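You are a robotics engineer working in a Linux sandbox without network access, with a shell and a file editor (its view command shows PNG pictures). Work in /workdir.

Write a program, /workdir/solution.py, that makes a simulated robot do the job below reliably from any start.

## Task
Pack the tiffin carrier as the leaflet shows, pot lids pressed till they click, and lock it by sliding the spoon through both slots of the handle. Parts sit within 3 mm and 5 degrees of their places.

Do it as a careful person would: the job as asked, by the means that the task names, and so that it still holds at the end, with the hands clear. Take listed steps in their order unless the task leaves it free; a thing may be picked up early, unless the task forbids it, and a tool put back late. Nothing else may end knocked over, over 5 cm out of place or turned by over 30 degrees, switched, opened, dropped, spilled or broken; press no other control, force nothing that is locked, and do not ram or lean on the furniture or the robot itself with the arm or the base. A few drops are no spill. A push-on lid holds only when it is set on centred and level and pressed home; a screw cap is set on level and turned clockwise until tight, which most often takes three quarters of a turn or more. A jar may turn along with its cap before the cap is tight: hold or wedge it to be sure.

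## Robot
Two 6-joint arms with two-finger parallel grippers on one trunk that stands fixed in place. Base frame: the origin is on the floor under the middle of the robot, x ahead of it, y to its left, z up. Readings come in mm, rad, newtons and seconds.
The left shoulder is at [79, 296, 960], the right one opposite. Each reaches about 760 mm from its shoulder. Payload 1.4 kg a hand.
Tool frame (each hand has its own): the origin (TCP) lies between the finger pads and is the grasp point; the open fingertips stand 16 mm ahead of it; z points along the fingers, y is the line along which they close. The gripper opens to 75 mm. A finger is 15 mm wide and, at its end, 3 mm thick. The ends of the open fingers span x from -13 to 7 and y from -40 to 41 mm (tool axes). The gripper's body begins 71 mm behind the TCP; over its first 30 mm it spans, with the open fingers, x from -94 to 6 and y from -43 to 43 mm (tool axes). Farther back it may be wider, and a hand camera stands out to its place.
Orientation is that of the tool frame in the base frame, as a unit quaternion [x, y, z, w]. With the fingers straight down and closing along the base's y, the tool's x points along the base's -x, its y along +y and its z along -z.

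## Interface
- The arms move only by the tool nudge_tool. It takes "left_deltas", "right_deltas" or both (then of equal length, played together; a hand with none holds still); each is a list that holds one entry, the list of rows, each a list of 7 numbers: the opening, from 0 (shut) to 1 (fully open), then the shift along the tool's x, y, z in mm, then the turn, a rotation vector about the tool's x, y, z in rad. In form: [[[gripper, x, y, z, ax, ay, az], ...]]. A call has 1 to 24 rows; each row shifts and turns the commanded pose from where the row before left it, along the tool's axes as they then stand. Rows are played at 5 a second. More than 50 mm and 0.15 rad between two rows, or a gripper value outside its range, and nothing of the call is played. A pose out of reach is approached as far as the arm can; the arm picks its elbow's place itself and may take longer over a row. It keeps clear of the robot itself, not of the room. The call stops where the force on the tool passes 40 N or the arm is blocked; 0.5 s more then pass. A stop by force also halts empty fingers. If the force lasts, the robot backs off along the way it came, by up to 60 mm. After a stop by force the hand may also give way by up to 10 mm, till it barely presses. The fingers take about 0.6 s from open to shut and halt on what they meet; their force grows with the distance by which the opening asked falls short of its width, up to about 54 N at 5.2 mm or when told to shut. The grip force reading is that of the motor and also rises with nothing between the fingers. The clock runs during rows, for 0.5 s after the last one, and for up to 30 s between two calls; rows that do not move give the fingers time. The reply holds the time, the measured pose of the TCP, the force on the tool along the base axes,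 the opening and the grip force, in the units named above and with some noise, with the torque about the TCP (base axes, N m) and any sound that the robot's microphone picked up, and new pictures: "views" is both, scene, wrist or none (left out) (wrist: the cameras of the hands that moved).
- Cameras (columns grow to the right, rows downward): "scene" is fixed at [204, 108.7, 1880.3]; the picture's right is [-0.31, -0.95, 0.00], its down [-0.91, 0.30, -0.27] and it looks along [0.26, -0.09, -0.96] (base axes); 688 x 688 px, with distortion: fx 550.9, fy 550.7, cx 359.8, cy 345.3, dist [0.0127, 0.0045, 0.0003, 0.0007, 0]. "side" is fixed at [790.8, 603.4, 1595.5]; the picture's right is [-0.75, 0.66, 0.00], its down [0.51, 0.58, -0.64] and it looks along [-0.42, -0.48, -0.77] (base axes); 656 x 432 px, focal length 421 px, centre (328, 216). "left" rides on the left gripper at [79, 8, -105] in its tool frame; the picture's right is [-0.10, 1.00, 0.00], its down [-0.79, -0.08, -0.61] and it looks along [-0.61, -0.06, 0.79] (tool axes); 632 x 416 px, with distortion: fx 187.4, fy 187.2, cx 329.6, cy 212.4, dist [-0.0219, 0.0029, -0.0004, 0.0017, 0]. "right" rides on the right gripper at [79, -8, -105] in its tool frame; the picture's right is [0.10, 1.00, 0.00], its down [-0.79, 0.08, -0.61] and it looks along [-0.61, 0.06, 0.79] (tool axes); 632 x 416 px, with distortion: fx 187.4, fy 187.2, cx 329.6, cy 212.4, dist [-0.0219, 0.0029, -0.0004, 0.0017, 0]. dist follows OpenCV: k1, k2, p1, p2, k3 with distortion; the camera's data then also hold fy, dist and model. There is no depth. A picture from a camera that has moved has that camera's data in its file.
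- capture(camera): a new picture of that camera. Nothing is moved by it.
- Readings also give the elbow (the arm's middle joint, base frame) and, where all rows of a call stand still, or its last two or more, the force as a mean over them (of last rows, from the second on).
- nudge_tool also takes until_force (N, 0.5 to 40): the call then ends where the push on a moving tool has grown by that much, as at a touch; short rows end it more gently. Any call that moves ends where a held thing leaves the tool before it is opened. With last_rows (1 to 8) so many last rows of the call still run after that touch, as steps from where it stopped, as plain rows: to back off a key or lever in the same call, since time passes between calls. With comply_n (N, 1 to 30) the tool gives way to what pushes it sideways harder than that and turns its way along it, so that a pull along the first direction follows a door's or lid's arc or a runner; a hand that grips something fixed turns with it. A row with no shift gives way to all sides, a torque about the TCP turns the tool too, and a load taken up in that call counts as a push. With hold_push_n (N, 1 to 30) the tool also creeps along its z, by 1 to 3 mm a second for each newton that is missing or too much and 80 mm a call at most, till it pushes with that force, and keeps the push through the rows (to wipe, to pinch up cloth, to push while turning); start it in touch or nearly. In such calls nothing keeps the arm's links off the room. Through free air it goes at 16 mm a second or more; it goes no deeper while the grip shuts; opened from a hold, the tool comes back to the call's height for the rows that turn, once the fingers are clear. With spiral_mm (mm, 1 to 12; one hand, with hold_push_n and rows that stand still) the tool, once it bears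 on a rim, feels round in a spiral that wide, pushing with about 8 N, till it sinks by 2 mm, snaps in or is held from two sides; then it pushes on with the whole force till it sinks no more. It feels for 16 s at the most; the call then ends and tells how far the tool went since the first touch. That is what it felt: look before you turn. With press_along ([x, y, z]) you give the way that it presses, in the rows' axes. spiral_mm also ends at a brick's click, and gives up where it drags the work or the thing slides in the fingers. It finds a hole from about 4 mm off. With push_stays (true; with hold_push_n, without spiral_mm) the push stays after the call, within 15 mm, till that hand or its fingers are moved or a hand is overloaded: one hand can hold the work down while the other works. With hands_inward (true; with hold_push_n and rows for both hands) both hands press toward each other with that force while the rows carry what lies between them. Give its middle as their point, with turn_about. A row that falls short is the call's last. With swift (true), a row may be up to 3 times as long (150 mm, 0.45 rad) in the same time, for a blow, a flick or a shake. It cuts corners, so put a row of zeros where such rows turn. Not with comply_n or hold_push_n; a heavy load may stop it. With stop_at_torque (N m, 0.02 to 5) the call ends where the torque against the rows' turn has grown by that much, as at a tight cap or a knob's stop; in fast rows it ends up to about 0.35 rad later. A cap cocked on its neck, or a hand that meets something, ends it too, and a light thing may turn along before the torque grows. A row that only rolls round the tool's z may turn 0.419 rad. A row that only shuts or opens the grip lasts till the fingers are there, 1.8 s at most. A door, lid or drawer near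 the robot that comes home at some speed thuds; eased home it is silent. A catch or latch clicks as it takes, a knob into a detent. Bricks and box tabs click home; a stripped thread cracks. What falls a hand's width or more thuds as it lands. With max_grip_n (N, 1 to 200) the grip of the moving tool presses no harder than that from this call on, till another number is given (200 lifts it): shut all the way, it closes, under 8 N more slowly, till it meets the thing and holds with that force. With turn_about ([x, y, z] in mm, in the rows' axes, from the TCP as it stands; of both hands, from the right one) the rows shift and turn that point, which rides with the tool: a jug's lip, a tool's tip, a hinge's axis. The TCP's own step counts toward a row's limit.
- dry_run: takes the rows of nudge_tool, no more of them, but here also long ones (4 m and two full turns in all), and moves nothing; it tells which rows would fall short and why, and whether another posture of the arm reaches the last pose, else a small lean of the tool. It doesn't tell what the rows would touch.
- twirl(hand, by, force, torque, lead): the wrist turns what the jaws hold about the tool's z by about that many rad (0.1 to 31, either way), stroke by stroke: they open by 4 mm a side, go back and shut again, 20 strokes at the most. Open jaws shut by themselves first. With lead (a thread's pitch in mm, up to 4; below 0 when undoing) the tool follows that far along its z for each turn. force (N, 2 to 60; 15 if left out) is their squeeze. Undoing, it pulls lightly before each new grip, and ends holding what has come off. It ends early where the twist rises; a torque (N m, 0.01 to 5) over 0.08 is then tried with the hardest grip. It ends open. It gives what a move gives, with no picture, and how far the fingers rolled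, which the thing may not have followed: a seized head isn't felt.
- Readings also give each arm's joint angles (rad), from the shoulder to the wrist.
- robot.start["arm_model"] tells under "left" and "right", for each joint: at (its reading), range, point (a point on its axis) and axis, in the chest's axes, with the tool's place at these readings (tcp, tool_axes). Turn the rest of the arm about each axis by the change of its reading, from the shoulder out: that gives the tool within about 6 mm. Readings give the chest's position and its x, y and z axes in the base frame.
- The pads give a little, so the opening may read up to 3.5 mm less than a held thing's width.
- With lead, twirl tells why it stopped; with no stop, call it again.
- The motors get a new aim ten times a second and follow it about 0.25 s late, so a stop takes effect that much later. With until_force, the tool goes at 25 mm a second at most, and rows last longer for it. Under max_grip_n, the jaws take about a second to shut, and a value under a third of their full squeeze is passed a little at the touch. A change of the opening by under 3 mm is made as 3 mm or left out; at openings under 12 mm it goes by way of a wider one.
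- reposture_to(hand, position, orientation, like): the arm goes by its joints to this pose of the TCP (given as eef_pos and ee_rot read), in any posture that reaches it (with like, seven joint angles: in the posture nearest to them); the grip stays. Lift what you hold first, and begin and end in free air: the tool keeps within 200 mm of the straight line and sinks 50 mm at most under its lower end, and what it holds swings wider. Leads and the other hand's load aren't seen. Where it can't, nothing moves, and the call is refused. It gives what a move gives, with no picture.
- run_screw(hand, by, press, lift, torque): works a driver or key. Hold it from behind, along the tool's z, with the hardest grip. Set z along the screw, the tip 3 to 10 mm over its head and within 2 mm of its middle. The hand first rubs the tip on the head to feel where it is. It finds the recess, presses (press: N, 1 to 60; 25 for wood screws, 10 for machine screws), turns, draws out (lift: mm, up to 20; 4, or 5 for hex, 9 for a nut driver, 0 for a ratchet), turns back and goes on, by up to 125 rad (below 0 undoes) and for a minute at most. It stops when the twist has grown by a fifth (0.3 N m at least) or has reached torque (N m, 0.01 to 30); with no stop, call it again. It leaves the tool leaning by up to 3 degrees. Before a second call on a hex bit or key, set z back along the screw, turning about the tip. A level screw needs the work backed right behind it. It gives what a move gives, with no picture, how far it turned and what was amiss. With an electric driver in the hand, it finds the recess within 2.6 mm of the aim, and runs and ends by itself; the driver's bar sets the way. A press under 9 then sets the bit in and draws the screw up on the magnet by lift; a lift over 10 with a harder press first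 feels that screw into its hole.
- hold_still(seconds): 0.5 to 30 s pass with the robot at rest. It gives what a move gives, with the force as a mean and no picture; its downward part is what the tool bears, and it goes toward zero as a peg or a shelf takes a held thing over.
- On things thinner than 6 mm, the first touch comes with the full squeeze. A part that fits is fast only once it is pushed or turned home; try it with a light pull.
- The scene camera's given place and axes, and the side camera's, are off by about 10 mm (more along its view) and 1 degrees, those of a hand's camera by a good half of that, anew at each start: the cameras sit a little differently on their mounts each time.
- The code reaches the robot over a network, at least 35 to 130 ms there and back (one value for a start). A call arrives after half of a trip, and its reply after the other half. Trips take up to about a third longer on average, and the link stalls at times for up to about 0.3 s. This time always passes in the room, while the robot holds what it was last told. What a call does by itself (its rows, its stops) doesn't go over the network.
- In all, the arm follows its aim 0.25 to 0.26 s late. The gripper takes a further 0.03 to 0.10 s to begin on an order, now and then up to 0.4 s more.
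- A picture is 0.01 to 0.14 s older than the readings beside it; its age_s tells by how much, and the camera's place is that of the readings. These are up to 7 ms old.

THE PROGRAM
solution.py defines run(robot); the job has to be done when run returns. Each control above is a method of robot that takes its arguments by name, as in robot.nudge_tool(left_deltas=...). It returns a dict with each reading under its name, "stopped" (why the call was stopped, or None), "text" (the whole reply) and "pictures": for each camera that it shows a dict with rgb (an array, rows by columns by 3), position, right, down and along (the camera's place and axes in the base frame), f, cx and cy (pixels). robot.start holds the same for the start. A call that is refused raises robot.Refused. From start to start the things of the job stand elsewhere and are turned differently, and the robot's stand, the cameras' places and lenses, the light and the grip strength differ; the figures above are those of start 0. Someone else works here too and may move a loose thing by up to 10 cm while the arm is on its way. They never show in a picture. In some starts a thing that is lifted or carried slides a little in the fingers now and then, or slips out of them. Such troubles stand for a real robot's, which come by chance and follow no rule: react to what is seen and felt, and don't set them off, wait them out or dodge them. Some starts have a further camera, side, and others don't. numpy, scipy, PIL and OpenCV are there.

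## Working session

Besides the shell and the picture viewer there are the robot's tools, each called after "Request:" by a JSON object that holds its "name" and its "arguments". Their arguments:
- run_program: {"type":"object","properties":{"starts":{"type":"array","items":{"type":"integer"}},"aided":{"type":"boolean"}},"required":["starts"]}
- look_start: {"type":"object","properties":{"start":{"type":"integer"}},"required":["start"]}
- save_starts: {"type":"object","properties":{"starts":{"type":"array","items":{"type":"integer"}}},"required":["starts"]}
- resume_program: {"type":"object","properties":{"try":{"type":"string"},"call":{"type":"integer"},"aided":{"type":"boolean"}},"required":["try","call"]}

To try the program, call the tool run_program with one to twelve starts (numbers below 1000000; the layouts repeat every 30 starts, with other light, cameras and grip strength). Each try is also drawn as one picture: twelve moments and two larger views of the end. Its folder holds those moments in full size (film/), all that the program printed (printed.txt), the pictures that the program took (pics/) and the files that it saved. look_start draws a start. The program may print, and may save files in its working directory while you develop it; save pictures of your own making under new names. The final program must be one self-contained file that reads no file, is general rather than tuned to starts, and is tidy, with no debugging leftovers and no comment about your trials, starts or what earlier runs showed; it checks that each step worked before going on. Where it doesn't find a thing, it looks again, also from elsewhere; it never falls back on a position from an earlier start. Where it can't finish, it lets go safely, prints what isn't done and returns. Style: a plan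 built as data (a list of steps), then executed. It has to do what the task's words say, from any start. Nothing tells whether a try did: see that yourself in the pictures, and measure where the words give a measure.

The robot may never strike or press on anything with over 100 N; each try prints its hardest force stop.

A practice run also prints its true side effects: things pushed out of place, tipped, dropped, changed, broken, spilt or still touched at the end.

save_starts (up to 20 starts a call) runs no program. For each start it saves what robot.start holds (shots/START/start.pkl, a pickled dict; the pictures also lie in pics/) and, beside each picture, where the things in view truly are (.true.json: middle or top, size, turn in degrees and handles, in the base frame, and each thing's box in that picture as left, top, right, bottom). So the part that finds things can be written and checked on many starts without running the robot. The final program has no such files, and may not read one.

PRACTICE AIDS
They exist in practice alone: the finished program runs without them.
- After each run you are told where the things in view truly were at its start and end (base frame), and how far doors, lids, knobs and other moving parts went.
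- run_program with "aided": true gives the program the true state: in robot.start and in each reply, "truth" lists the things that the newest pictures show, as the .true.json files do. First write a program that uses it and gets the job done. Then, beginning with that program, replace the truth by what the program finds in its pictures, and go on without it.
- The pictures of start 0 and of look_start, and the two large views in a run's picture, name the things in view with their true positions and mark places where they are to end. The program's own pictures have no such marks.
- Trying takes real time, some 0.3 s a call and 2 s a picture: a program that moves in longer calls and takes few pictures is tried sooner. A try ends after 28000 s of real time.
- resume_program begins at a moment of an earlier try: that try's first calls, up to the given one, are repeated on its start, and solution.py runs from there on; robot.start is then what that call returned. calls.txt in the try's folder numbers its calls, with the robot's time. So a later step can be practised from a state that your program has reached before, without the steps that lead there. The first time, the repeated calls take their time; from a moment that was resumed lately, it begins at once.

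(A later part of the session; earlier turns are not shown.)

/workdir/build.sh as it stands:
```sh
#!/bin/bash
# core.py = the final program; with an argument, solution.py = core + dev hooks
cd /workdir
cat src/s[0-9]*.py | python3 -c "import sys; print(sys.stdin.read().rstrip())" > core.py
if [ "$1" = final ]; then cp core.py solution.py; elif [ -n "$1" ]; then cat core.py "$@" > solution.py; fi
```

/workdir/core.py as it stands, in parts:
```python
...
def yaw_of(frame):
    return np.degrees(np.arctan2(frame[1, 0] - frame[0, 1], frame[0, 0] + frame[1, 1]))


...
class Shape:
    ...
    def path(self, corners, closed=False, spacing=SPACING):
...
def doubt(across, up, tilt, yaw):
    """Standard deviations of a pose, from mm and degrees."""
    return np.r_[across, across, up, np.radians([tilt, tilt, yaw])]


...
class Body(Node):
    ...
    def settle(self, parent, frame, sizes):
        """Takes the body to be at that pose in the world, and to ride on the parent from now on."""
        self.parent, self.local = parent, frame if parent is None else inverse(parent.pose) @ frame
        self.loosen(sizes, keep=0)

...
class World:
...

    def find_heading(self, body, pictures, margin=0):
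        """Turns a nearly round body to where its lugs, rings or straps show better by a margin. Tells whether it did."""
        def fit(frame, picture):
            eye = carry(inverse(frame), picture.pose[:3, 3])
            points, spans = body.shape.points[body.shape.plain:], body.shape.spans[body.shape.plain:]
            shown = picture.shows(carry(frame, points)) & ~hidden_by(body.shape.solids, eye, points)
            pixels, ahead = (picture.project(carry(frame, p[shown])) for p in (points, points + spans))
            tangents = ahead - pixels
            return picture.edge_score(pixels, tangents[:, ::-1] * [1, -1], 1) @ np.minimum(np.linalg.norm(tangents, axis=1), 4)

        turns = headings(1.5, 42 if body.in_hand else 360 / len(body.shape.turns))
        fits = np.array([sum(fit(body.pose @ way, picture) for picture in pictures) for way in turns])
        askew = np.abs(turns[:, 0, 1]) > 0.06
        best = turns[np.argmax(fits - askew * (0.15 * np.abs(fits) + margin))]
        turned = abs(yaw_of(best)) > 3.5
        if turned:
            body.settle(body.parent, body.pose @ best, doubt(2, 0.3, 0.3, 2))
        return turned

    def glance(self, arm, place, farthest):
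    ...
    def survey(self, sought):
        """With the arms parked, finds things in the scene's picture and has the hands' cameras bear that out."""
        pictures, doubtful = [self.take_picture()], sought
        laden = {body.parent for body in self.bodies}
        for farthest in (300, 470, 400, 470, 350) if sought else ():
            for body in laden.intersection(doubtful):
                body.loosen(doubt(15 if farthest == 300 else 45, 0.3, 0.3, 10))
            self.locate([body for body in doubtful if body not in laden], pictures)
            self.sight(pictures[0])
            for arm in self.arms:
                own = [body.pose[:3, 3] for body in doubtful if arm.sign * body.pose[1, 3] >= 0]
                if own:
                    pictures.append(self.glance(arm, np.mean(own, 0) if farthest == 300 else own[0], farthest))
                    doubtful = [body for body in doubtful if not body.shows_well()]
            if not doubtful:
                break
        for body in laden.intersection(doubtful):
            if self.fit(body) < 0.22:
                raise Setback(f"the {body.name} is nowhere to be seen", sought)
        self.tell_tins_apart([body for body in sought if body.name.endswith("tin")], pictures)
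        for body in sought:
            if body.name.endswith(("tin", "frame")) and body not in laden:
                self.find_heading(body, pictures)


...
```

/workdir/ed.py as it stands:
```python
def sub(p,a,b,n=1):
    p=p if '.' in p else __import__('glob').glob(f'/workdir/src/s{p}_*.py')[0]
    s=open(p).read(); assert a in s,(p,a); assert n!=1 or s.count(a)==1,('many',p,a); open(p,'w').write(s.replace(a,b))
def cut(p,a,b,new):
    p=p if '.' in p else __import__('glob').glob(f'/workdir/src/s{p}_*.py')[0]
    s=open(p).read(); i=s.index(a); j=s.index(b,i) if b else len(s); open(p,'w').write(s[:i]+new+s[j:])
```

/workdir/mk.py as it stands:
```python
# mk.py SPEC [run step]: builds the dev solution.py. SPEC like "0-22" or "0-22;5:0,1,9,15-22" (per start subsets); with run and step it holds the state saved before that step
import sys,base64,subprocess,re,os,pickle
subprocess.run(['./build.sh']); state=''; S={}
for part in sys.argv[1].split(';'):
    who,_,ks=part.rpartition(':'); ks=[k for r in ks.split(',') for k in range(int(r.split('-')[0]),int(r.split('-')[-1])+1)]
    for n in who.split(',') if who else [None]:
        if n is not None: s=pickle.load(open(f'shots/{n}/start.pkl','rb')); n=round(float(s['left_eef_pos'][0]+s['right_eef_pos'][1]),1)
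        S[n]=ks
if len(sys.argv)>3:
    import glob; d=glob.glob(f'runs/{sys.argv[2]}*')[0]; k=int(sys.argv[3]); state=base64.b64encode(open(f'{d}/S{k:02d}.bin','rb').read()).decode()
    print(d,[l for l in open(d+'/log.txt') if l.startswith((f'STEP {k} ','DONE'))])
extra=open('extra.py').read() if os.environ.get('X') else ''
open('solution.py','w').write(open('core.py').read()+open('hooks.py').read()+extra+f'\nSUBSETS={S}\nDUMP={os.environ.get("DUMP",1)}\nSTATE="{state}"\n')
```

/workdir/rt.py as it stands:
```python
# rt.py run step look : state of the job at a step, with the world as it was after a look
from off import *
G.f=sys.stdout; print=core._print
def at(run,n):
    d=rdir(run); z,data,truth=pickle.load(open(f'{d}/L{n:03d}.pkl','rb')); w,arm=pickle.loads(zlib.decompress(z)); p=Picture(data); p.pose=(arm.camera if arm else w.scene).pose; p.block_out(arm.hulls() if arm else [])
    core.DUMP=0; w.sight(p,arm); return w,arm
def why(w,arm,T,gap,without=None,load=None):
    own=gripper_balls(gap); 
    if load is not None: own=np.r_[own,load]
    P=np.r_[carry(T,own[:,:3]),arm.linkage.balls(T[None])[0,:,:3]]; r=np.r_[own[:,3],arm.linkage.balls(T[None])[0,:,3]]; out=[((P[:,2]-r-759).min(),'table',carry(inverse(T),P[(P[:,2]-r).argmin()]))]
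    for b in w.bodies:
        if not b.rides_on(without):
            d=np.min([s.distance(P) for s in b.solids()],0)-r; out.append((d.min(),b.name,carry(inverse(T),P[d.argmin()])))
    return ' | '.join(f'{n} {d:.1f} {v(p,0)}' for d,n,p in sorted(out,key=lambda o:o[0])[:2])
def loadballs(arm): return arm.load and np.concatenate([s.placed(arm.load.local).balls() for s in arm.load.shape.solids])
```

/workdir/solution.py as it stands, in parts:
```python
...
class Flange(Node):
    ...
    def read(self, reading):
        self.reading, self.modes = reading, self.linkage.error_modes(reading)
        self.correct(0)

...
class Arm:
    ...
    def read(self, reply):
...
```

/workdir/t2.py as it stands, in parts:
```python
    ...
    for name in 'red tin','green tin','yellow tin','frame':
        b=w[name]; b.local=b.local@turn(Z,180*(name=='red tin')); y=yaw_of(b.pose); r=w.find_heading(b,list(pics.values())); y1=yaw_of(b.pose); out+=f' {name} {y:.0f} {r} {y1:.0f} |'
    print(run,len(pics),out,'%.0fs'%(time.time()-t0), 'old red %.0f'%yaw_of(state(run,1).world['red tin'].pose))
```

```bash
cd /workdir; export OMP_NUM_THREADS=1; cat > /tmp/e.py <<'E'
import sys; sys.path.insert(0,'/workdir')
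from ed import *
sub('7','''    def find_heading(self, body, pictures, margin=0):''','''    def find_heading(self, body, pictures, margin):''')
sub('7','''        askew = np.abs(turns[:, 0, 1]) > 0.06
        best = turns[np.argmax(fits - askew * (0.15 * np.abs(fits) + margin))]
        turned = abs(yaw_of(best)) > 3.5
        if turned:
            body.settle(body.parent, body.pose @ best, doubt(2, 0.3, 0.3, 2))
        return turned
''','''        turned, askew = turns[:, 0, 0] < 0.998, np.abs(turns[:, 0, 1]) > 0.06
        best = np.argmax(fits - 0.15 * askew * np.abs(fits) - margin * turned)
        if turned[best]:
            body.settle(body.parent, body.pose @ turns[best], doubt(2, 0.3, 0.3, 2))
        return turned[best]
''')
sub('7','self.find_heading(body, pictures)','self.find_heading(body, pictures, margin=15)')
E
python3 /tmp/e.py; ./build.sh; sed -i 's/r=w.find_heading(b,list(pics.values()))/r=w.find_heading(b,list(pics.values()),15)/; s/180\*(name==.red tin.)/0/' t2.py; time python3 t2.py
```

```text
True 7.5
6.799879373165573 0.5330981220088268
030_start92 4  red tin -0 False -0 | green tin 0 False 0 | yellow tin -0 False -0 | frame 0 False 0 | 3s old red -0
030_start103 6  red tin 1 False 1 | green tin 0 False 0 | yellow tin 1 False 1 | frame 1 False 1 | 4s old red 1
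030_start98 4  red tin -0 False -0 | green tin -0 False -0 | yellow tin -0 False -0 | frame -0 False -0 | 2s old red -0
030_start93 6  red tin -0 False -0 | green tin 0 False 0 | yellow tin -0 False -0 | frame -0 False -0 | 4s old red 0
030_start63 6  red tin 0 False 0 | green tin 1 False 1 | yellow tin 0 False 0 | frame 0 False 0 | 3s old red 0
030_start90 7  red tin 0 False 0 | green tin 0 False 0 | yellow tin 0 False 0 | frame 0 False 0 | 4s old red 0
030_start95 6  red tin -0 False -0 | green tin -0 False -0 | yellow tin -0 False -0 | frame -1 False -1 | 4s old red -0
029_start61 7  red tin -0 False -0 | green tin 0 False 0 | yellow tin 0 False 0 | frame 0 False 0 | 4s old red -0
029_start82 4  red tin 0 False 0 | green tin -0 False -0 | yellow tin -0 False -0 | frame -0 False -0 | 2s old red 0
029_start55 2  red tin 0 False 0 | green tin -1 False -1 | yellow tin 0 False 0 | frame -0 False -0 | 1s old red 0
029_start65 4  red tin -0 False -0 | green tin -0 False -0 | yellow tin -1 False -1 | frame -0 False -0 | 3s old red -0
029_start73 4  red tin -1 False -1 | green tin -1 False -1 | yellow tin -1 False -1 | frame -1 False -1 | 2s old red -1
029_start78 2  red tin 1 False 1 | green tin 1 False 1 | yellow tin 0 False 0 | frame 1 False 1 | 1s old red 1
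029_start89 2  red tin 0 False 0 | green tin 0 False 0 | yellow tin 0 False 0 | frame 1 False 1 | 1s old red 0
real	0m43.452s
user	0m42.300s
sys	0m0.424s
```

```bash
cd /workdir; ./build.sh; python3 mk.py "0-22"; cp -r src src_old9; python3 -c "import ast;ast.parse(open('solution.py').read())"; wc -l solution.py
```

```text
2138 solution.py
```

Request:
{"name": "run_program", "arguments": {"starts": [121,123,133,120,142,122,145], "aided": true}}

```text
start 121: the program ran to its end; ended at 887 s after 627 calls; force stops 0; side effects: none; picture: runs/034_start121/film.png
truly, at the start (base frame, mm): red tin middle [470.0, 295.0, 787.0], turned -90.0 degrees; chutney pot middle [420.0, -215.0, 776.0], turned 0.0 degrees; chutney pot middle [420.0, -285.0, 776.0], turned -90.0 degrees; chutney pot middle [420.0, -355.0, 776.0], turned -90.0 degrees; pitha roll middle [393.0, -440.0, 769.0], turned -90.0 degrees; cross divider middle [600.0, -240.0, 777.0], turned 0.0 degrees; orange laddoo middle [570.0, -367.0, 777.0], turned 0.0 degrees; white coconut laddoo middle [570.0, -437.0, 777.0], turned 0.0 degrees; green tin middle [630.0, 295.0, 787.0], turned -90.0 degrees; orange laddoo middle [640.0, -367.0, 777.0], turned 0.0 degrees; pitha roll middle [445.0, -440.0, 769.0], turned -90.0 degrees; pitha roll middle [497.0, -440.0, 769.0], turned -90.0 degrees; white coconut laddoo middle [640.0, -437.0, 777.0], turned 0.0 degrees; carrier lid middle [600.0, 137.0, 771.0], turned -1.0 degrees; carrier handle middle [460.0, -50.0, 798.0], turned -90.0 degrees; locking spoon middle [375.0, -72.0, 775.0], turned -90.0 degrees
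truly, at the end (base frame, mm): red tin middle [549.0, -57.0, 791.0], turned -113.0 degrees; chutney pot middle [522.0, -78.0, 784.0], turned -23.0 degrees; chutney pot middle [580.0, -70.0, 784.0], turned -148.0 degrees; pitha roll middle [578.0, -72.0, 879.0], turned 66.0 degrees; cross divider middle [551.0, -59.0, 836.0], turned -24.0 degrees; orange laddoo middle [563.0, -25.0, 836.0], turned 75.0 degrees; white coconut laddoo middle [582.0, -72.0, 837.0], turned -24.0 degrees; green tin middle [550.0, -58.0, 842.0], turned -114.0 degrees; orange laddoo middle [535.0, -90.0, 836.0], turned -25.0 degrees; pitha roll middle [520.0, -44.0, 878.0], turned 66.0 degrees; pitha roll middle [550.0, -59.0, 878.0], turned 65.0 degrees; white coconut laddoo middle [518.0, -44.0, 835.0], turned -14.0 degrees; carrier lid middle [550.0, -57.0, 926.0], turned -25.0 degrees; carrier handle middle [550.0, -57.0, 968.0], turned -113.0 degrees; locking spoon middle [546.0, -72.0, 938.0], turned -113.0 degrees; yellow tin middle [550.0, -57.0, 892.0], turned -113.0 degrees
roll: the fingers missed the roll
DONE call 627

start 123: the program ran to its end; ended at 949 s after 718 calls; force stops 0; side effects: tc roll0 broken; picture: runs/034_start123/film.png
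truly, at the start (base frame, mm): red tin middle [470.0, 395.0, 787.0], turned -90.0 degrees; chutney pot middle [420.0, -115.0, 776.0], turned 0.0 degrees; chutney pot middle [420.0, -185.0, 776.0], turned -90.0 degrees; chutney pot middle [420.0, -255.0, 776.0], turned -90.0 degrees; pitha roll middle [393.0, -340.0, 769.0], turned -90.0 degrees; cross divider middle [600.0, -140.0, 777.0], turned 0.0 degrees; orange laddoo middle [570.0, -267.0, 777.0], turned 0.0 degrees; white coconut laddoo middle [570.0, -337.0, 777.0], turned 0.0 degrees; green tin middle [630.0, 397.0, 787.0], turned -90.0 degrees; orange laddoo middle [640.0, -267.0, 777.0], turned 0.0 degrees; pitha roll middle [445.0, -340.0, 769.0], turned -90.0 degrees; pitha roll middle [497.0, -340.0, 769.0], turned -90.0 degrees; white coconut laddoo middle [640.0, -337.0, 777.0], turned 0.0 degrees; carrier lid middle [593.0, 262.0, 791.0], turned -11.0 degrees; carrier handle middle [460.0, 50.0, 798.0], turned -90.0 degrees; locking spoon middle [375.0, 28.0, 775.0], turned -90.0 degrees
truly, at the end (base frame, mm): red tin middle [549.0, 25.0, 791.0], turned -105.0 degrees; chutney pot middle [526.0, 1.0, 784.0], turned -42.0 degrees; chutney pot middle [582.0, 17.0, 784.0], turned -55.0 degrees; chutney pot middle [541.0, 57.0, 784.0], turned -95.0 degrees; pitha roll middle [392.0, -340.0, 769.0], turned -90.0 degrees; cross divider middle [551.0, 27.0, 836.0], turned -16.0 degrees; orange laddoo middle [559.0, 61.0, 836.0], turned 64.0 degrees; white coconut laddoo middle [584.0, 16.0, 837.0], turned 23.0 degrees; green tin middle [550.0, 25.0, 842.0], turned -106.0 degrees; orange laddoo middle [539.0, -8.0, 836.0], turned -16.0 degrees; pitha roll middle [583.0, 14.0, 879.0], turned 72.0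 degrees; pitha roll middle [518.0, 34.0, 878.0], turned 73.0 degrees; white coconut laddoo middle [516.0, 35.0, 835.0], turned -17.0 degrees; carrier lid middle [549.0, 26.0, 926.0], turned -14.0 degrees; carrier handle middle [549.0, 26.0, 968.0], turned -106.0 degrees; locking spoon middle [545.0, 9.0, 938.0], turned -106.0 degrees
roll: the fingers missed the roll
roll: the fingers missed the roll
roll: the fingers missed the roll
roll: the fingers missed the roll
roll: the fingers missed the roll
FAILED 18 roll
DONE call 718

start 133: the program ran to its end; ended at 814 s after 555 calls; force stops 0; side effects: none; picture: runs/034_start133/film.png
truly, at the start (base frame, mm): red tin middle [470.0, 245.0, 787.0], turned -90.0 degrees; chutney pot middle [420.0, -265.0, 776.0], turned 0.0 degrees; chutney pot middle [420.0, -335.0, 776.0], turned -90.0 degrees; chutney pot middle [420.0, -405.0, 776.0], turned -90.0 degrees; pitha roll middle [393.0, -490.0, 769.0], turned -90.0 degrees; cross divider middle [600.0, -290.0, 777.0], turned 0.0 degrees; orange laddoo middle [570.0, -417.0, 777.0], turned 0.0 degrees; white coconut laddoo middle [570.0, -487.0, 777.0], turned 0.0 degrees; green tin middle [630.0, 248.0, 787.0], turned -90.0 degrees; orange laddoo middle [640.0, -417.0, 777.0], turned 0.0 degrees; pitha roll middle [445.0, -490.0, 769.0], turned -90.0 degrees; pitha roll middle [497.0, -490.0, 769.0], turned -90.0 degrees; white coconut laddoo middle [640.0, -487.0, 777.0], turned 0.0 degrees; carrier lid middle [599.0, 111.0, 791.0], turned 0.0 degrees; carrier handle middle [460.0, -100.0, 798.0], turned -90.0 degrees; locking spoon middle [375.0, -122.0, 775.0], turned -90.0 degrees
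truly, at the end (base frame, mm): red tin middle [550.0, -81.0, 791.0], turned -110.0 degrees; chutney pot middle [545.0, -48.0, 784.0], turned -14.0 degrees; chutney pot middle [525.0, -102.0, 784.0], turned -31.0 degrees; chutney pot middle [582.0, -93.0, 784.0], turned -37.0 degrees; pitha roll middle [518.0, -69.0, 878.0], turned 70.0 degrees; cross divider middle [551.0, -81.0, 836.0], turned -21.0 degrees; orange laddoo middle [563.0, -49.0, 835.0], turned 77.0 degrees; white coconut laddoo middle [583.0, -94.0, 836.0], turned -3.0 degrees; green tin middle [550.0, -81.0, 842.0], turned -111.0 degrees; orange laddoo middle [538.0, -112.0, 837.0], turned -35.0 degrees; pitha roll middle [551.0, -81.0, 878.0], turned 69.0 degrees; pitha roll middle [582.0, -92.0, 878.0], turned 69.0 degrees; white coconut laddoo middle [517.0, -68.0, 836.0], turned -5.0 degrees; carrier lid middle [551.0, -81.0, 926.0], turned 20.0 degrees; carrier handle middle [549.0, -81.0, 968.0], turned -111.0 degrees; locking spoon middle [543.0, -97.0, 938.0], turned -111.0 degrees
carrier lid: the fingers missed the carrier lid
DONE call 555

start 120: the program ran to its end; ended at 1121 s after 730 calls; force stops 0; side effects: tc frame was pushed out of place; picture: runs/034_start120/film.png
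truly, at the start (base frame, mm): red tin middle [420.0, 445.0, 787.0], turned -90.0 degrees; chutney pot middle [370.0, -65.0, 776.0], turned 0.0 degrees; chutney pot middle [370.0, -135.0, 776.0], turned -90.0 degrees; chutney pot middle [370.0, -205.0, 776.0], turned -90.0 degrees; pitha roll middle [343.0, -290.0, 769.0], turned -90.0 degrees; cross divider middle [550.0, -90.0, 777.0], turned 0.0 degrees; orange laddoo middle [520.0, -217.0, 777.0], turned 0.0 degrees; white coconut laddoo middle [520.0, -287.0, 777.0], turned 0.0 degrees; green tin middle [580.0, 445.0, 787.0], turned -90.0 degrees; orange laddoo middle [590.0, -217.0, 777.0], turned 0.0 degrees; pitha roll middle [395.0, -290.0, 769.0], turned -90.0 degrees; pitha roll middle [447.0, -290.0, 769.0], turned -90.0 degrees; white coconut laddoo middle [590.0, -287.0, 777.0], turned 0.0 degrees; carrier lid middle [553.0, 308.0, 791.0], turned 0.0 degrees; carrier handle middle [410.0, 100.0, 798.0], turned -90.0 degrees; locking spoon middle [325.0, 78.0, 775.0], turned -90.0 degrees
truly, at the end (base frame, mm): red tin middle [526.0, 160.0, 791.0], turned -104.0 degrees; chutney pot middle [503.0, 136.0, 784.0], turned 11.0 degrees; chutney pot middle [558.0, 152.0, 784.0], turned -49.0 degrees; chutney pot middle [518.0, 192.0, 784.0], turned -111.0 degrees; pitha roll middle [494.0, 167.0, 878.0], turned -104.0 degrees; cross divider middle [527.0, 162.0, 836.0], turned -14.0 degrees; orange laddoo middle [535.0, 193.0, 836.0], turned 46.0 degrees; white coconut laddoo middle [561.0, 152.0, 836.0], turned 15.0 degrees; green tin middle [527.0, 161.0, 842.0], turned -104.0 degrees; orange laddoo middle [518.0, 128.0, 835.0], turned -15.0 degrees; pitha roll middle [527.0, 161.0, 878.0],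 turned -104.0 degrees; pitha roll middle [562.0, 151.0, 878.0], turned -102.0 degrees; white coconut laddoo middle [492.0, 168.0, 835.0], turned -33.0 degrees; carrier lid middle [526.0, 159.0, 925.0], turned -44.0 degrees; carrier handle middle [528.0, 161.0, 968.0], turned 76.0 degrees; locking spoon middle [365.0, 54.0, 761.0], turned -111.0 degrees
red tin: the red tin is not where it was
pot: the left arm was stopped: stopped in row 4 (left hand): the held thing left the tool; the commanded pose is now the measured one
spoon: the right arm was stopped: stopped in row 4 (right hand): the held thing left the tool; the commanded pose is now the measured one
spoon: the frame is not where it was
spoon: the fingers missed the spoon
spoon: the fingers missed the spoon
FAILED 22 spoon
DONE call 730

start 142: the program ran to its end; ended at 866 s after 565 calls; force stops 0; side effects: none; picture: runs/034_start142/film.png
truly, at the start (base frame, mm): red tin middle [370.0, 395.0, 787.0], turned -90.0 degrees; chutney pot middle [320.0, -115.0, 776.0], turned 0.0 degrees; chutney pot middle [320.0, -185.0, 776.0], turned -90.0 degrees; chutney pot middle [320.0, -255.0, 776.0], turned -90.0 degrees; pitha roll middle [293.0, -340.0, 769.0], turned -90.0 degrees; cross divider middle [500.0, -140.0, 777.0], turned 0.0 degrees; orange laddoo middle [470.0, -267.0, 777.0], turned 0.0 degrees; white coconut laddoo middle [470.0, -337.0, 777.0], turned 0.0 degrees; green tin middle [530.0, 395.0, 787.0], turned -90.0 degrees; orange laddoo middle [540.0, -267.0, 777.0], turned 0.0 degrees; pitha roll middle [345.0, -340.0, 769.0], turned -90.0 degrees; pitha roll middle [397.0, -340.0, 769.0], turned -90.0 degrees; white coconut laddoo middle [540.0, -337.0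, 777.0], turned 0.0 degrees; carrier lid middle [506.0, 228.0, 771.0], turned -3.0 degrees; carrier handle middle [360.0, 50.0, 798.0], turned -90.0 degrees; locking spoon middle [275.0, 28.0, 775.0], turned -90.0 degrees
truly, at the end (base frame, mm): red tin middle [449.0, 31.0, 791.0], turned -103.0 degrees; chutney pot middle [425.0, 6.0, 784.0], turned 16.0 degrees; chutney pot middle [482.0, 22.0, 784.0], turned -39.0 degrees; chutney pot middle [440.0, 63.0, 784.0], turned -105.0 degrees; pitha roll middle [416.0, 36.0, 878.0], turned 78.0 degrees; cross divider middle [450.0, 32.0, 836.0], turned -12.0 degrees; orange laddoo middle [443.0, -5.0, 836.0], turned 48.0 degrees; white coconut laddoo middle [483.0, 23.0, 836.0], turned -3.0 degrees; green tin middle [450.0, 30.0, 842.0], turned -102.0 degrees; orange laddoo middle [456.0, 64.0, 835.0], turned 49.0 degrees; pitha roll middle [449.0, 29.0, 878.0], turned 78.0 degrees; pitha roll middle [483.0, 23.0, 878.0], turned 77.0 degrees; white coconut laddoo middle [416.0, 37.0, 835.0], turned -31.0 degrees; carrier lid middle [448.0, 30.0, 925.0], turned -41.0 degrees; carrier handle middle [450.0, 30.0, 968.0], turned -103.0 degrees; locking spoon middle [445.0, 11.0, 938.0], turned -102.0 degrees
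pot: the frame has been moved
white laddoo: the white laddoo is not where it was
DONE call 565

start 122: the program ran to its end; ended at 838 s after 557 calls; force stops 0; side effects: none; picture: runs/034_start122/film.png
truly, at the start (base frame, mm): red tin middle [370.0, 295.0, 787.0], turned -90.0 degrees; chutney pot middle [320.0, -215.0, 776.0], turned 0.0 degrees; chutney pot middle [320.0, -285.0, 776.0], turned -90.0 degrees; chutney pot middle [320.0, -355.0, 776.0], turned -90.0 degrees; pitha roll middle [293.0, -440.0, 769.0], turned -90.0 degrees; cross divider middle [500.0, -240.0, 777.0], turned 0.0 degrees; orange laddoo middle [470.0, -367.0, 777.0], turned 0.0 degrees; white coconut laddoo middle [470.0, -437.0, 777.0], turned 0.0 degrees; green tin middle [530.0, 295.0, 787.0], turned -90.0 degrees; orange laddoo middle [540.0, -367.0, 777.0], turned 0.0 degrees; pitha roll middle [345.0, -440.0, 769.0], turned -90.0 degrees; pitha roll middle [397.0, -440.0, 769.0], turned -90.0 degrees; white coconut laddoo middle [540.0, -437.0, 777.0], turned 0.0 degrees; carrier lid middle [514.0, 147.0, 771.0], turned 2.0 degrees; carrier handle middle [360.0, -50.0, 798.0], turned -90.0 degrees; locking spoon middle [275.0, -72.0, 775.0], turned -90.0 degrees
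truly, at the end (base frame, mm): red tin middle [487.0, -51.0, 791.0], turned -90.0 degrees; chutney pot middle [470.0, -81.0, 784.0], turned 0.0 degrees; chutney pot middle [521.0, -51.0, 784.0], turned -168.0 degrees; chutney pot middle [470.0, -22.0, 784.0], turned -85.0 degrees; pitha roll middle [451.0, -51.0, 878.0], turned 90.0 degrees; cross divider middle [488.0, -49.0, 836.0], turned 0.0 degrees; orange laddoo middle [486.0, -17.0, 837.0], turned 74.0 degrees; white coconut laddoo middle [521.0, -50.0, 836.0], turned 11.0 degrees; green tin middle [486.0, -50.0, 842.0], turned -90.0 degrees; orange laddoo middle [486.0, -86.0, 835.0], turned 1.0 degrees; pitha roll middle [518.0, -52.0, 878.0], turned 91.0 degrees; pitha roll middle [485.0, -50.0, 878.0], turned 90.0 degrees; white coconut laddoo middle [452.0, -50.0, 836.0], turned 21.0 degrees; carrier lid middle [485.0, -51.0, 926.0], turned -38.0 degrees; carrier handle middle [485.0, -49.0, 968.0], turned -90.0 degrees; locking spoon middle [486.0, -68.0, 938.0], turned -90.0 degrees
DONE call 557

start 145: the program ran to its end; ended at 800 s after 554 calls; force stops 0; side effects: none; picture: runs/034_start145/film.png
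truly, at the start (base frame, mm): red tin middle [470.0, 295.0, 787.0], turned -90.0 degrees; chutney pot middle [420.0, -215.0, 776.0], turned 0.0 degrees; chutney pot middle [420.0, -285.0, 776.0], turned -90.0 degrees; chutney pot middle [420.0, -355.0, 776.0], turned -90.0 degrees; pitha roll middle [393.0, -440.0, 769.0], turned -90.0 degrees; cross divider middle [600.0, -240.0, 777.0], turned 0.0 degrees; orange laddoo middle [570.0, -367.0, 777.0], turned 0.0 degrees; white coconut laddoo middle [570.0, -437.0, 777.0], turned 0.0 degrees; green tin middle [631.0, 299.0, 787.0], turned -91.0 degrees; orange laddoo middle [640.0, -367.0, 777.0], turned 0.0 degrees; pitha roll middle [445.0, -440.0, 769.0], turned -90.0 degrees; pitha roll middle [497.0, -440.0, 769.0], turned -90.0 degrees; white coconut laddoo middle [640.0, -437.0, 777.0], turned 0.0 degrees; carrier lid middle [594.0, 153.0, 771.0], turned -6.0 degrees; carrier handle middle [460.0, -50.0, 798.0], turned -90.0 degrees; locking spoon middle [375.0, -72.0, 775.0], turned -90.0 degrees
truly, at the end (base frame, mm): red tin middle [552.0, -63.0, 791.0], turned -105.0 degrees; chutney pot middle [527.0, -87.0, 784.0], turned -14.0 degrees; chutney pot middle [544.0, -30.0, 784.0], turned -100.0 degrees; chutney pot middle [584.0, -72.0, 784.0], turned -24.0 degrees; pitha roll middle [582.0, -71.0, 878.0], turned 74.0 degrees; cross divider middle [553.0, -62.0, 836.0], turned -15.0 degrees; orange laddoo middle [561.0, -30.0, 835.0], turned 55.0 degrees; white coconut laddoo middle [585.0, -72.0, 835.0], turned -15.0 degrees; green tin middle [552.0, -63.0, 842.0], turned -105.0 degrees; orange laddoo middle [542.0, -96.0, 836.0], turned -36.0 degrees; pitha roll middle [519.0, -55.0, 878.0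], turned 74.0 degrees; pitha roll middle [552.0, -63.0, 878.0], turned 74.0 degrees; white coconut laddoo middle [519.0, -53.0, 836.0], turned -4.0 degrees; carrier lid middle [551.0, -63.0, 925.0], turned -51.0 degrees; carrier handle middle [550.0, -64.0, 968.0], turned -106.0 degrees; locking spoon middle [546.0, -78.0, 938.0], turned -106.0 degrees
DONE call 554
```

```bash
cd /workdir; cat lg.py; python3 lg.py 034_start123 17 19 | cut -c1-220 | head -120
```

```text
# lg.py run step_from step_to [filter]: compact log view
import sys,re
run,a,b=sys.argv[1],int(sys.argv[2]),int(sys.argv[3]); lo,hi=(int(x) for x in sys.argv[4].split('-')) if len(sys.argv)>4 else (0,9999)
on=False; c=0; name=''
for l in open(f'runs/{run}/log.txt'):
    l=l.rstrip()
    m=re.match(r'STEP (\d+) (.*) call',l)
    if m: on=a<=int(m.group(1))<=b; name=m.group(2); l=l.split(' real')[0]
    if not on or re.match(r'(left|right|chest|time_s|stopped|heard)',l): continue
    m=re.match(r'\s+c(\d+) ',l)
    if m:
        c=int(m.group(1)); l=re.sub(r' t[\d.]+ r[\d.]+','',l); l=re.sub(r"\{'max_grip_n.*",'',l); l=re.sub(r"\{'the (\w+) (\w+) leant on something, up to (\d+) N': ''",r'LEANT \2 \3',l); l=re.sub(r'/\d+','',l)
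    if not lo<=c<=hi and not l.startswith(('STEP','!!',' WAY')): continue
    if l.startswith('   creep') and 'SHORT' not in l: continue
    if l.startswith('  LOOK'):
        p=l.split(' | '); l=re.sub(r' hand\[([^ ]+ [^ ]+ [^ ]+) [^\]]*\]',r' h[\1]',p[0]); 
        for q in p[1:]:
            d=[float(x) for x in q[q.index('d[')+2:-1].split()]
            if q.startswith(name) and (max(map(abs,d))>0.05) or max(map(abs,d))>0.9: l+=' | '+re.sub(r' c-?[\d.]+','',q)
    print(l.strip().replace('-0.0','0').replace('0.0','0'))
STEP 17 roll call 500
WAY roll right cost 17.9 drop 12 from [ 369.7 -365.5  759.2] pick h-90 p45 r-10 put h73 p45 r-11 grip [-1.9  4.6 21.1]
c501 l16 [149.5 500.1 1008.7] lag [-4.2 1.4 3.9] 0.7 F [-1 -2 -2] g16.5
c502 r8 [379.2 -369.1 834.0] lag [2.1 -4.6 -0.9] 0.4 F [-3 -2 0] g41.2
c503 r1 [379.3 -369.7 832.9] lag [2.0 -4.0 0.2] 0.3 F [1 1 -1] g32.2
LOOK 134 c504 r h[0.9 1.8 -0.7] fg0.40  | roll 279 s0.48 d[0.1 0.2 0 0 0 0]
c505 r2 [375.7 -370.3 808.0] lag [1.5 -3.3 -2.7] 0.2 F [-0 -1 0] g32.2
c506 r2 [371.2 -371.1 779.4] lag [1.5 -2.8 -1.4] 0.1 F [0 0 2] g32.2
c507 r1 [370.7 -371.8 779.0] lag [2.0 -2.1 -1.0] 0.2 F [-1 1 -1] g25.2
c508 r2 [371.1 -371.8 779.2] lag [1.6 -2.1 -1.2] 0.3 F [-3 -1 2] g19.8  STOP the right arm was stopped: stopped in row 2 (right hand): the held thing left the tool; the commanded pose is now the measured one
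c509 r2 [371.2 -371.8 779.6] lag [-0.1 0 -0.4] 0 F [-1 -0 0] g19.8
!! roll: the fingers missed the roll
c510 r1 [371.2 -371.9 779.6] lag [-0.1 0.1 -0.4] 0 F [0 -1 -0] g24.8
c511 r2 [377.1 -373.7 802.9] lag [0.5 -0.4 2.5] 0.2 F [-0 0 -1] g24.8
c512 r3 [380.5 -372.5 834.8] lag [1.3 0.9 0.9] 0.3 F [-2 1 -1] g24.8
c513 r8 [142.7 -501.3 1008.4] lag [0.1 -2.9 1.3] 0.2 F [-1 2 -2] g24.8
locate ['roll'] 1
LOOK 135 c514 scene  | roll 119 s0.33 d[-0.5 2.4 0 0 0 -0.1]
c515 r7 [289.2 -350.2 1011.5] lag [0.9 -0.5 -1.3] 0.2 F [-3 1 -2] g24.8
LOOK 136 c516 r h[0.1 0.1 0] fg0.52  | roll 125 s0.32 d[0.3 0.2 0 0 0 0.1]
c517 r7 [141.4 -504.7 1008.4] lag [1.2 -0.3 0.6] 0.3 F [-1 2 -1] g24.8
WAY roll right cost 19.3 drop 8 from [ 421.8 -365.8  759.1] pick h-90 p45 r-10 put h73 p45 r-11 grip [-1.9  4.6 21.1]
c518 r9 [434.1 -370.9 837.4] lag [0.2 0 -2.8] 0.4 F [-3 -0 -1] g24.8
c519 r1 [433.1 -370.3 836.8] lag [1.2 -0.6 -2.2] 0.5 F [2 0 -0] g31.8
LOOK 137 c520 r h[0.1 0.7 0.1] fg0.38  | roll 285 s0.45 d[0.2 0.2 0 0 0 -0.1]
c521 r2 [428.3 -369.2 809.4] lag [1.0 -1.4 -2.1] 0.6 F [-2 0 1] g31.8
c522 r3 [424.2 -370.4 780.6] lag [0.2 -1.3 -2.3] 0.2 F [-0 0 2] g31.8
c523 r1 [424.4 -370.3 780.5] lag [0 -1.4 -2.2] 0.4 F [-0 -1 0] g25.8
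c524 r2 [424.1 -370.7 779.9] lag [0.3 -1.0 -1.6] 0.4 F [1 0 0] g19.5
c525 r4 [423.8 -372.9 832.0] lag [0.6 1.0 0.8] 0.4 F [0 0 -1] g19.5 T[446 -341 821 y-90 t4]
LOOK 138 c526 r h[0.8 0.4 -0.2] fg0.44  | roll 151 s0.50 d[-0.2 0 0.3 0 0 -0.3]
c528 r30 [558.2 -3.8 956.4] lag [2.3 0.1 -2.3] 0.3 F [-4 -2 -2] g19.5 T[579 15 947 y73 t6]
LOOK 139 c529 r h[-0.1 -0.5 -0.5] fg0.53  | frame 398 s0.23 d[-0.3 1.1 -0.1 0.1 0.1 0] | roll 152 s0.56 d[0 0 0.1 0 0 -0.1]
c530 r1 [558.6 -2.8 954.6] lag [1.9 -1.0 -2.4] 0.3 F [-4 -2 -1] g19.5 T[580 16 945 y73 t6]
c531 r3 [560.1 -4.0 916.6] lag [1.4 -0.7 -2.1] 0.4 F [-0 0 1] g19.5 T[580 18 907 y73 t6]
LOOK 140 c532 r h[-0.3 0.5 -0.4] fg0.60  | frame 331 s0.34 d[0.7 -1.5 0 0 0 0] | roll 43 s0.41 d[0 0 0 0.1 0 0]
c533 r2 [561.3 -6.6 896.2] lag [1.1 -0.1 -1.8] 0.1 F [0 0 1] g19.5 T[581 15 886 y73 t5]
c534 r1 [561.5 -5.8 896.1] lag [0.9 -0.9 -1.7] 0.1 F [-3 -2 1] g25.5
c535 r3 [559.0 -4.0 922.4] lag [-1.6 -0.5 1.3] 0.2 F [-0 -0 -1] g25.5
LOOK 141 c536 r h[0.5 -0.5 0.4] fg0.57  | frame 379 s0.32 d[-1.2 1.8 0 0 0 0.2]
LOOK 142 c536 r h[0.5 -0.5 0.4] fg0.57  | frame 379 s0.32 d[-1.2 1.8 0 0 0 0.2]
MISFIT roll [0.7 0 0.2] [-0.5 -0.5 0 0 0 0.2]
FRAME [528.3 0.2 759.1 0 0.1 -16.1] | yellow tin [1.1 0.7 105.2 0 -1.0 -1.0]  | roll [34.6 -0.4 109.2 0 -1.0 -0.8] T[583 14 879 y72 t1]
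TRUE roll [34.8 -1.5 37.0] yaw -2 tilt 1 basetilt 1 est [-0.5 -0.5 0 0 0 0.2] goal [34.0 0 3.4]
STEP 18 roll call 536
WAY roll right cost 10.4 drop 8 from [ 367.3 -366.6  759. ] pick h-90 p45 r-5 put h73 p45 r-6 grip [-1.   4.6 21.2]
c537 r4 [565.1 -29.6 957.5] lag [0 -2.5 0.6] 0.6 F [4 1 1] g25.5
c538 r4 [570.8 -60.8 995.1] lag [1.4 -0.6 -1.0] 0.5 F [-4 -2 -2] g25.5
c539 r18 [374.3 -372.2 834.3] lag [-0.1 -0.3 0.1] 0.4 F [-0 -0 -1] g25.5
c540 r1 [374.5 -372.9 833.6] lag [-0.3 0.4 0.7] 0.1 F [-1 -1 0] g32.5
LOOK 143 c541 r h[0 0.4 -0.6] fg0.45  | roll 287 s0.22 d[-2.8 0.1 0 0 0 0.9]
LOOK 144 c541 r h[0 0.6 -0.5] fg0.45  | roll 287 s0.23 d[-3.1 0 0 0 0 1.1]
LOOK 145 c541 r h[0 0.6 -0.5] fg0.45  | roll 287 s0.23 d[-3.1 0 0 0 0 1.1]
LOOK 146 c541 r h[0 0.1 0] fg0.45  | roll 287 s0.23 d[-0.1 0 0 0 0 0.1]
LOOK 147 c541 r h[0.2 0.9 -0.6] fg0.45  | roll 287 s0.23 d[-0.4 0 0 0 0 -0.4]
LOOK 148 c541 r h[0.1 0.1 -0.1] fg0.45  | roll 287 s0.22 d[-0.1 0 0 0 0 -0.1]
c542 r2 [372.8 -372.8 808.8] lag [0.5 0.3 -1.9] 0.4 F [-0 0 -0] g32.5
c543 r3 [372.2 -370.7 779.7] lag [-0.6 -0.5 -0.9] 0.2 F [-0 0 1] g32.5
c544 r1 [372.2 -370.8 779.8] lag [-1.3 -0.7 -0.6] 0.3 F [0 -0 0] g32.5
c545 r1 [371.1 -371.2 779.2] lag [-0.3 -0.3 0.1] 0.2 F [0 0 -1] g25.5
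c546 r2 [370.8 -371.2 778.9] lag [0 -0.3 0.4] 0.2 F [-0 0 -0] g19.5
!! roll: the fingers missed the roll
c547 r1 [371.6 -371.0 779.4] lag [-0.8 -0.5 -0.1] 0.2 F [-1 0 1] g25.5
c548 r2 [373.0 -371.7 806.6] lag [-0.2 0 -0.1] 0.2 F [-0 1 -1] g25.5
c549 r3 [375.7 -370.7 834.3] lag [-0.2 -0.7 0.5] 0.1 F [0 -0 -2] g25.5
c550 r8 [141.2 -504.7 1008.5] lag [0.2 0 0.6] 0.3 F [-2 1 -1] g25.5
locate ['roll'] 1
LOOK 149 c551 scene  | roll 119 s0.33 d[-0.4 2.4 0 0 0 0]
c552 r7 [289.8 -349.9 1009.4] lag [-0.3 0 0.1] 0.5 F [-2 1 -1] g25.5
LOOK 150 c553 r h[0.1 0.4 -0.1] fg0.52  | roll 126 s0.31 d[0.1 0.2 0 0 0 0.1]
c554 r7 [138.0 -504.2 1007.1] lag [3.4 -0.2 2.0] 0.4 F [-1 2 -1] g25.5
WAY roll right cost 11.9 drop 8 from [ 367.7 -366.4  759. ] pick h-90 p45 r-5 put h73 p45 r-6 grip [-1.   4.6 21.2]
c555 r8 [374.3 -372.1 835.2] lag [1.0 1.0 1.0] 0.5 F [-2 -0 1] g25.5
c556 r1 [374.6 -371.9 835.2] lag [0.7 0.8 1.0] 0.4 F [-1 1 0] g32.5
LOOK 151 c557 r h[0.1 0.4 -0.4] fg0.45  | roll 287 s0.22 d[0 0.1 0 0 0 0]
LOOK 152 c557 r h[0.1 0.4 -0.4] fg0.45  | roll 287 s0.22 d[0 0.1 0 0 0 0]
LOOK 153 c557 r h[0.1 0.4 -0.4] fg0.45  | roll 287 s0.22 d[0 0.1 0 0 0 0]
LOOK 154 c557 r h[0 0 0] fg0.45  | roll 287 s0.22 d[-3.1 0 0 0 0 0.9]
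LOOK 155 c557 r h[0.5 0.6 -0.7] fg0.45
LOOK 156 c557 r h[0.1 0 -0.1] fg0.45
c558 r2 [372.7 -371.2 809.0] lag [0.5 0.3 -0.2] 0.2 F [-0 -0 1] g32.5
c559 r3 [369.1 -370.8 780] lag [0.4 0.1 0.5] 0.3 F [0 -0 1] g32.5
c560 r1 [369.0 -371.1 780.3] lag [0.5 0.4 0.2] 0.3 F [0 -0 -1] g25.5
c561 r2 [369.4 -371.3 780.2] lag [0.1 0.6 0.3] 0.1 F [-0 0 1] g18.5
!! roll: the fingers missed the roll
c562 r1 [369.4 -371.4 780.3] lag [0.1 0.7 0.2] 0.1 F [1 0 -0] g25.5
c563 r2 [370.5 -371.3 805.5] lag [1.5 0.3 2.6] 0.2 F [0 -0 -2] g25.5
c564 r3 [373.9 -369.8 835.5] lag [0.8 -0.9 1.4] 0.4 F [-2 0 -0] g25.5
c565 r8 [142.0 -503.5 1010.7] lag [0.6 -1.4 -0.2] 0.2 F [-1 1 -1] g25.5
locate ['roll'] 1
LOOK 157 c566 scene  | roll 119 s0.33 d[-1.4 2.6 0 0 0 -0.2]
c567 r7 [286.9 -349.2 1009.0] lag [2.3 -1.1 0.8] 0.2 F [-2 0 -0] g25.5
LOOK 158 c568 r h[0.1 0.5 -0.3] fg0.53  | roll 125 s0.32 d[0 0.2 0 0 0 -0.2]
c569 r7 [141.2 -505.2 1012.7] lag [1.8 -0.2 -3.2] 0.2 F [-1 0 -2] g25.5
WAY roll right cost 10.6 drop 8 from [ 366.6 -366.3  759. ] pick h-90 p45 r-5 put h73 p45 r-6 grip [-1.   4.6 21.2]
c570 r8 [372.2 -368.0 833.9] lag [2.0 -3.4 0] 0.4 F [-4 -1 0] g25.5
c571 r1 [372.3 -368.7 832.9] lag [1.9 -2.7 1.0] 0.1 F [1 1 -1] g32.5
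LOOK 159 c572 r h[0.2 -0.2 -0.1] fg0.46  | roll 280 s0.26 d[-2.6 0.2 0 0 0 0.4]
LOOK 160 c572 r h[0.2 0 0] fg0.46  | roll 280 s0.26 d[-2.8 0.2 0 0 0 0.5]
c573 r1 [374.8 -370.7 834.0] lag [2.1 -2.3 0.4] 0.3 F [-2 0 0] g32.5
LOOK 161 c574 r h[0 0.2 -0.1] fg0.45  | roll 284 s0.25 d[0 0.2 0 0 0 0.2]
LOOK 162 c574 r h[0 0.2 -0.1] fg0.45  | roll 284 s0.25 d[-0.1 0.3 0 0 0 0.3]
c575 r2 [374.3 -371.7 808.4] lag [0.4 -1.5 -1.1] 0.5 F [-2 -0 1] g32.5
c576 r3 [371.3 -371.6 779.2] lag [-0.2 -1.3 0.2] 0.2 F [-1 0 0] g32.5
c577 r1 [370.9 -371.9 779.3] lag [-0.5 -0.8 0.9] 0.3 F [0 -0 -0] g32.5
c578 r1 [370.8 -372.0 779.2] lag [-0.4 -0.7 1.0] 0.2 F [-0 0 0] g25.5
c579 r2 [370.8 -372.5 779.4] lag [-0.4 -0.2 0.8] 0.2 F [-0 0 -1] g18.5
!! roll: the fingers missed the roll
c580 r1 [370.8 -372.6 779.4] lag [-0.4 -0.1 0.8] 0.1 F [-0 -1 0] g25.5
c581 r2 [372.0 -371.7 807.7] lag [0.6 -1.1 0.1] 0.1 F [-2 -0 -0] g25.5
c582 r2 [373.2 -371.8 835.6] lag [2.2 -0.3 -0.4] 0.1 F [3 1 -0] g25.5
c583 r8 [145.6 -506.4 1006.1] lag [-2.1 1.7 2.7] 0.3 F [-1 1 -2] g25.5
locate ['roll'] 1
LOOK 163 c584 scene  | roll 119 s0.34 d[-2.2 0.2 0 0 0 0.3]
c585 r7 [290.1 -350.5 1008.3] lag [0.2 1.9 2.0] 0.5 F [-3 -0 -2] g25.5
LOOK 164 c586 r h[0 0.3 -0.1] fg0.51  | roll 126 s0.32 d[0.1 0.1 0 0 0 0]
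c587 r7 [141.7 -503.1 1011.4] lag [-0.1 0.1 -0.8] 0.2 F [-1 2 -2] g25.5
WAY roll right cost 14.2 drop 12 from [ 368.9 -365.7  759. ] pick h-90 p40 r-10 put h73 p40 r-11 grip [-2.  -0.4 21.7]
c588 r8 [379.4 -364.2 835.1] lag [1.1 -0.3 0.1] 0.2 F [-4 -1 0] g25.5
c589 r1 [379.6 -363.8 835.1] lag [0.9 -0.7 0.1] 0.3 F [-0 0 0] g32.5
```

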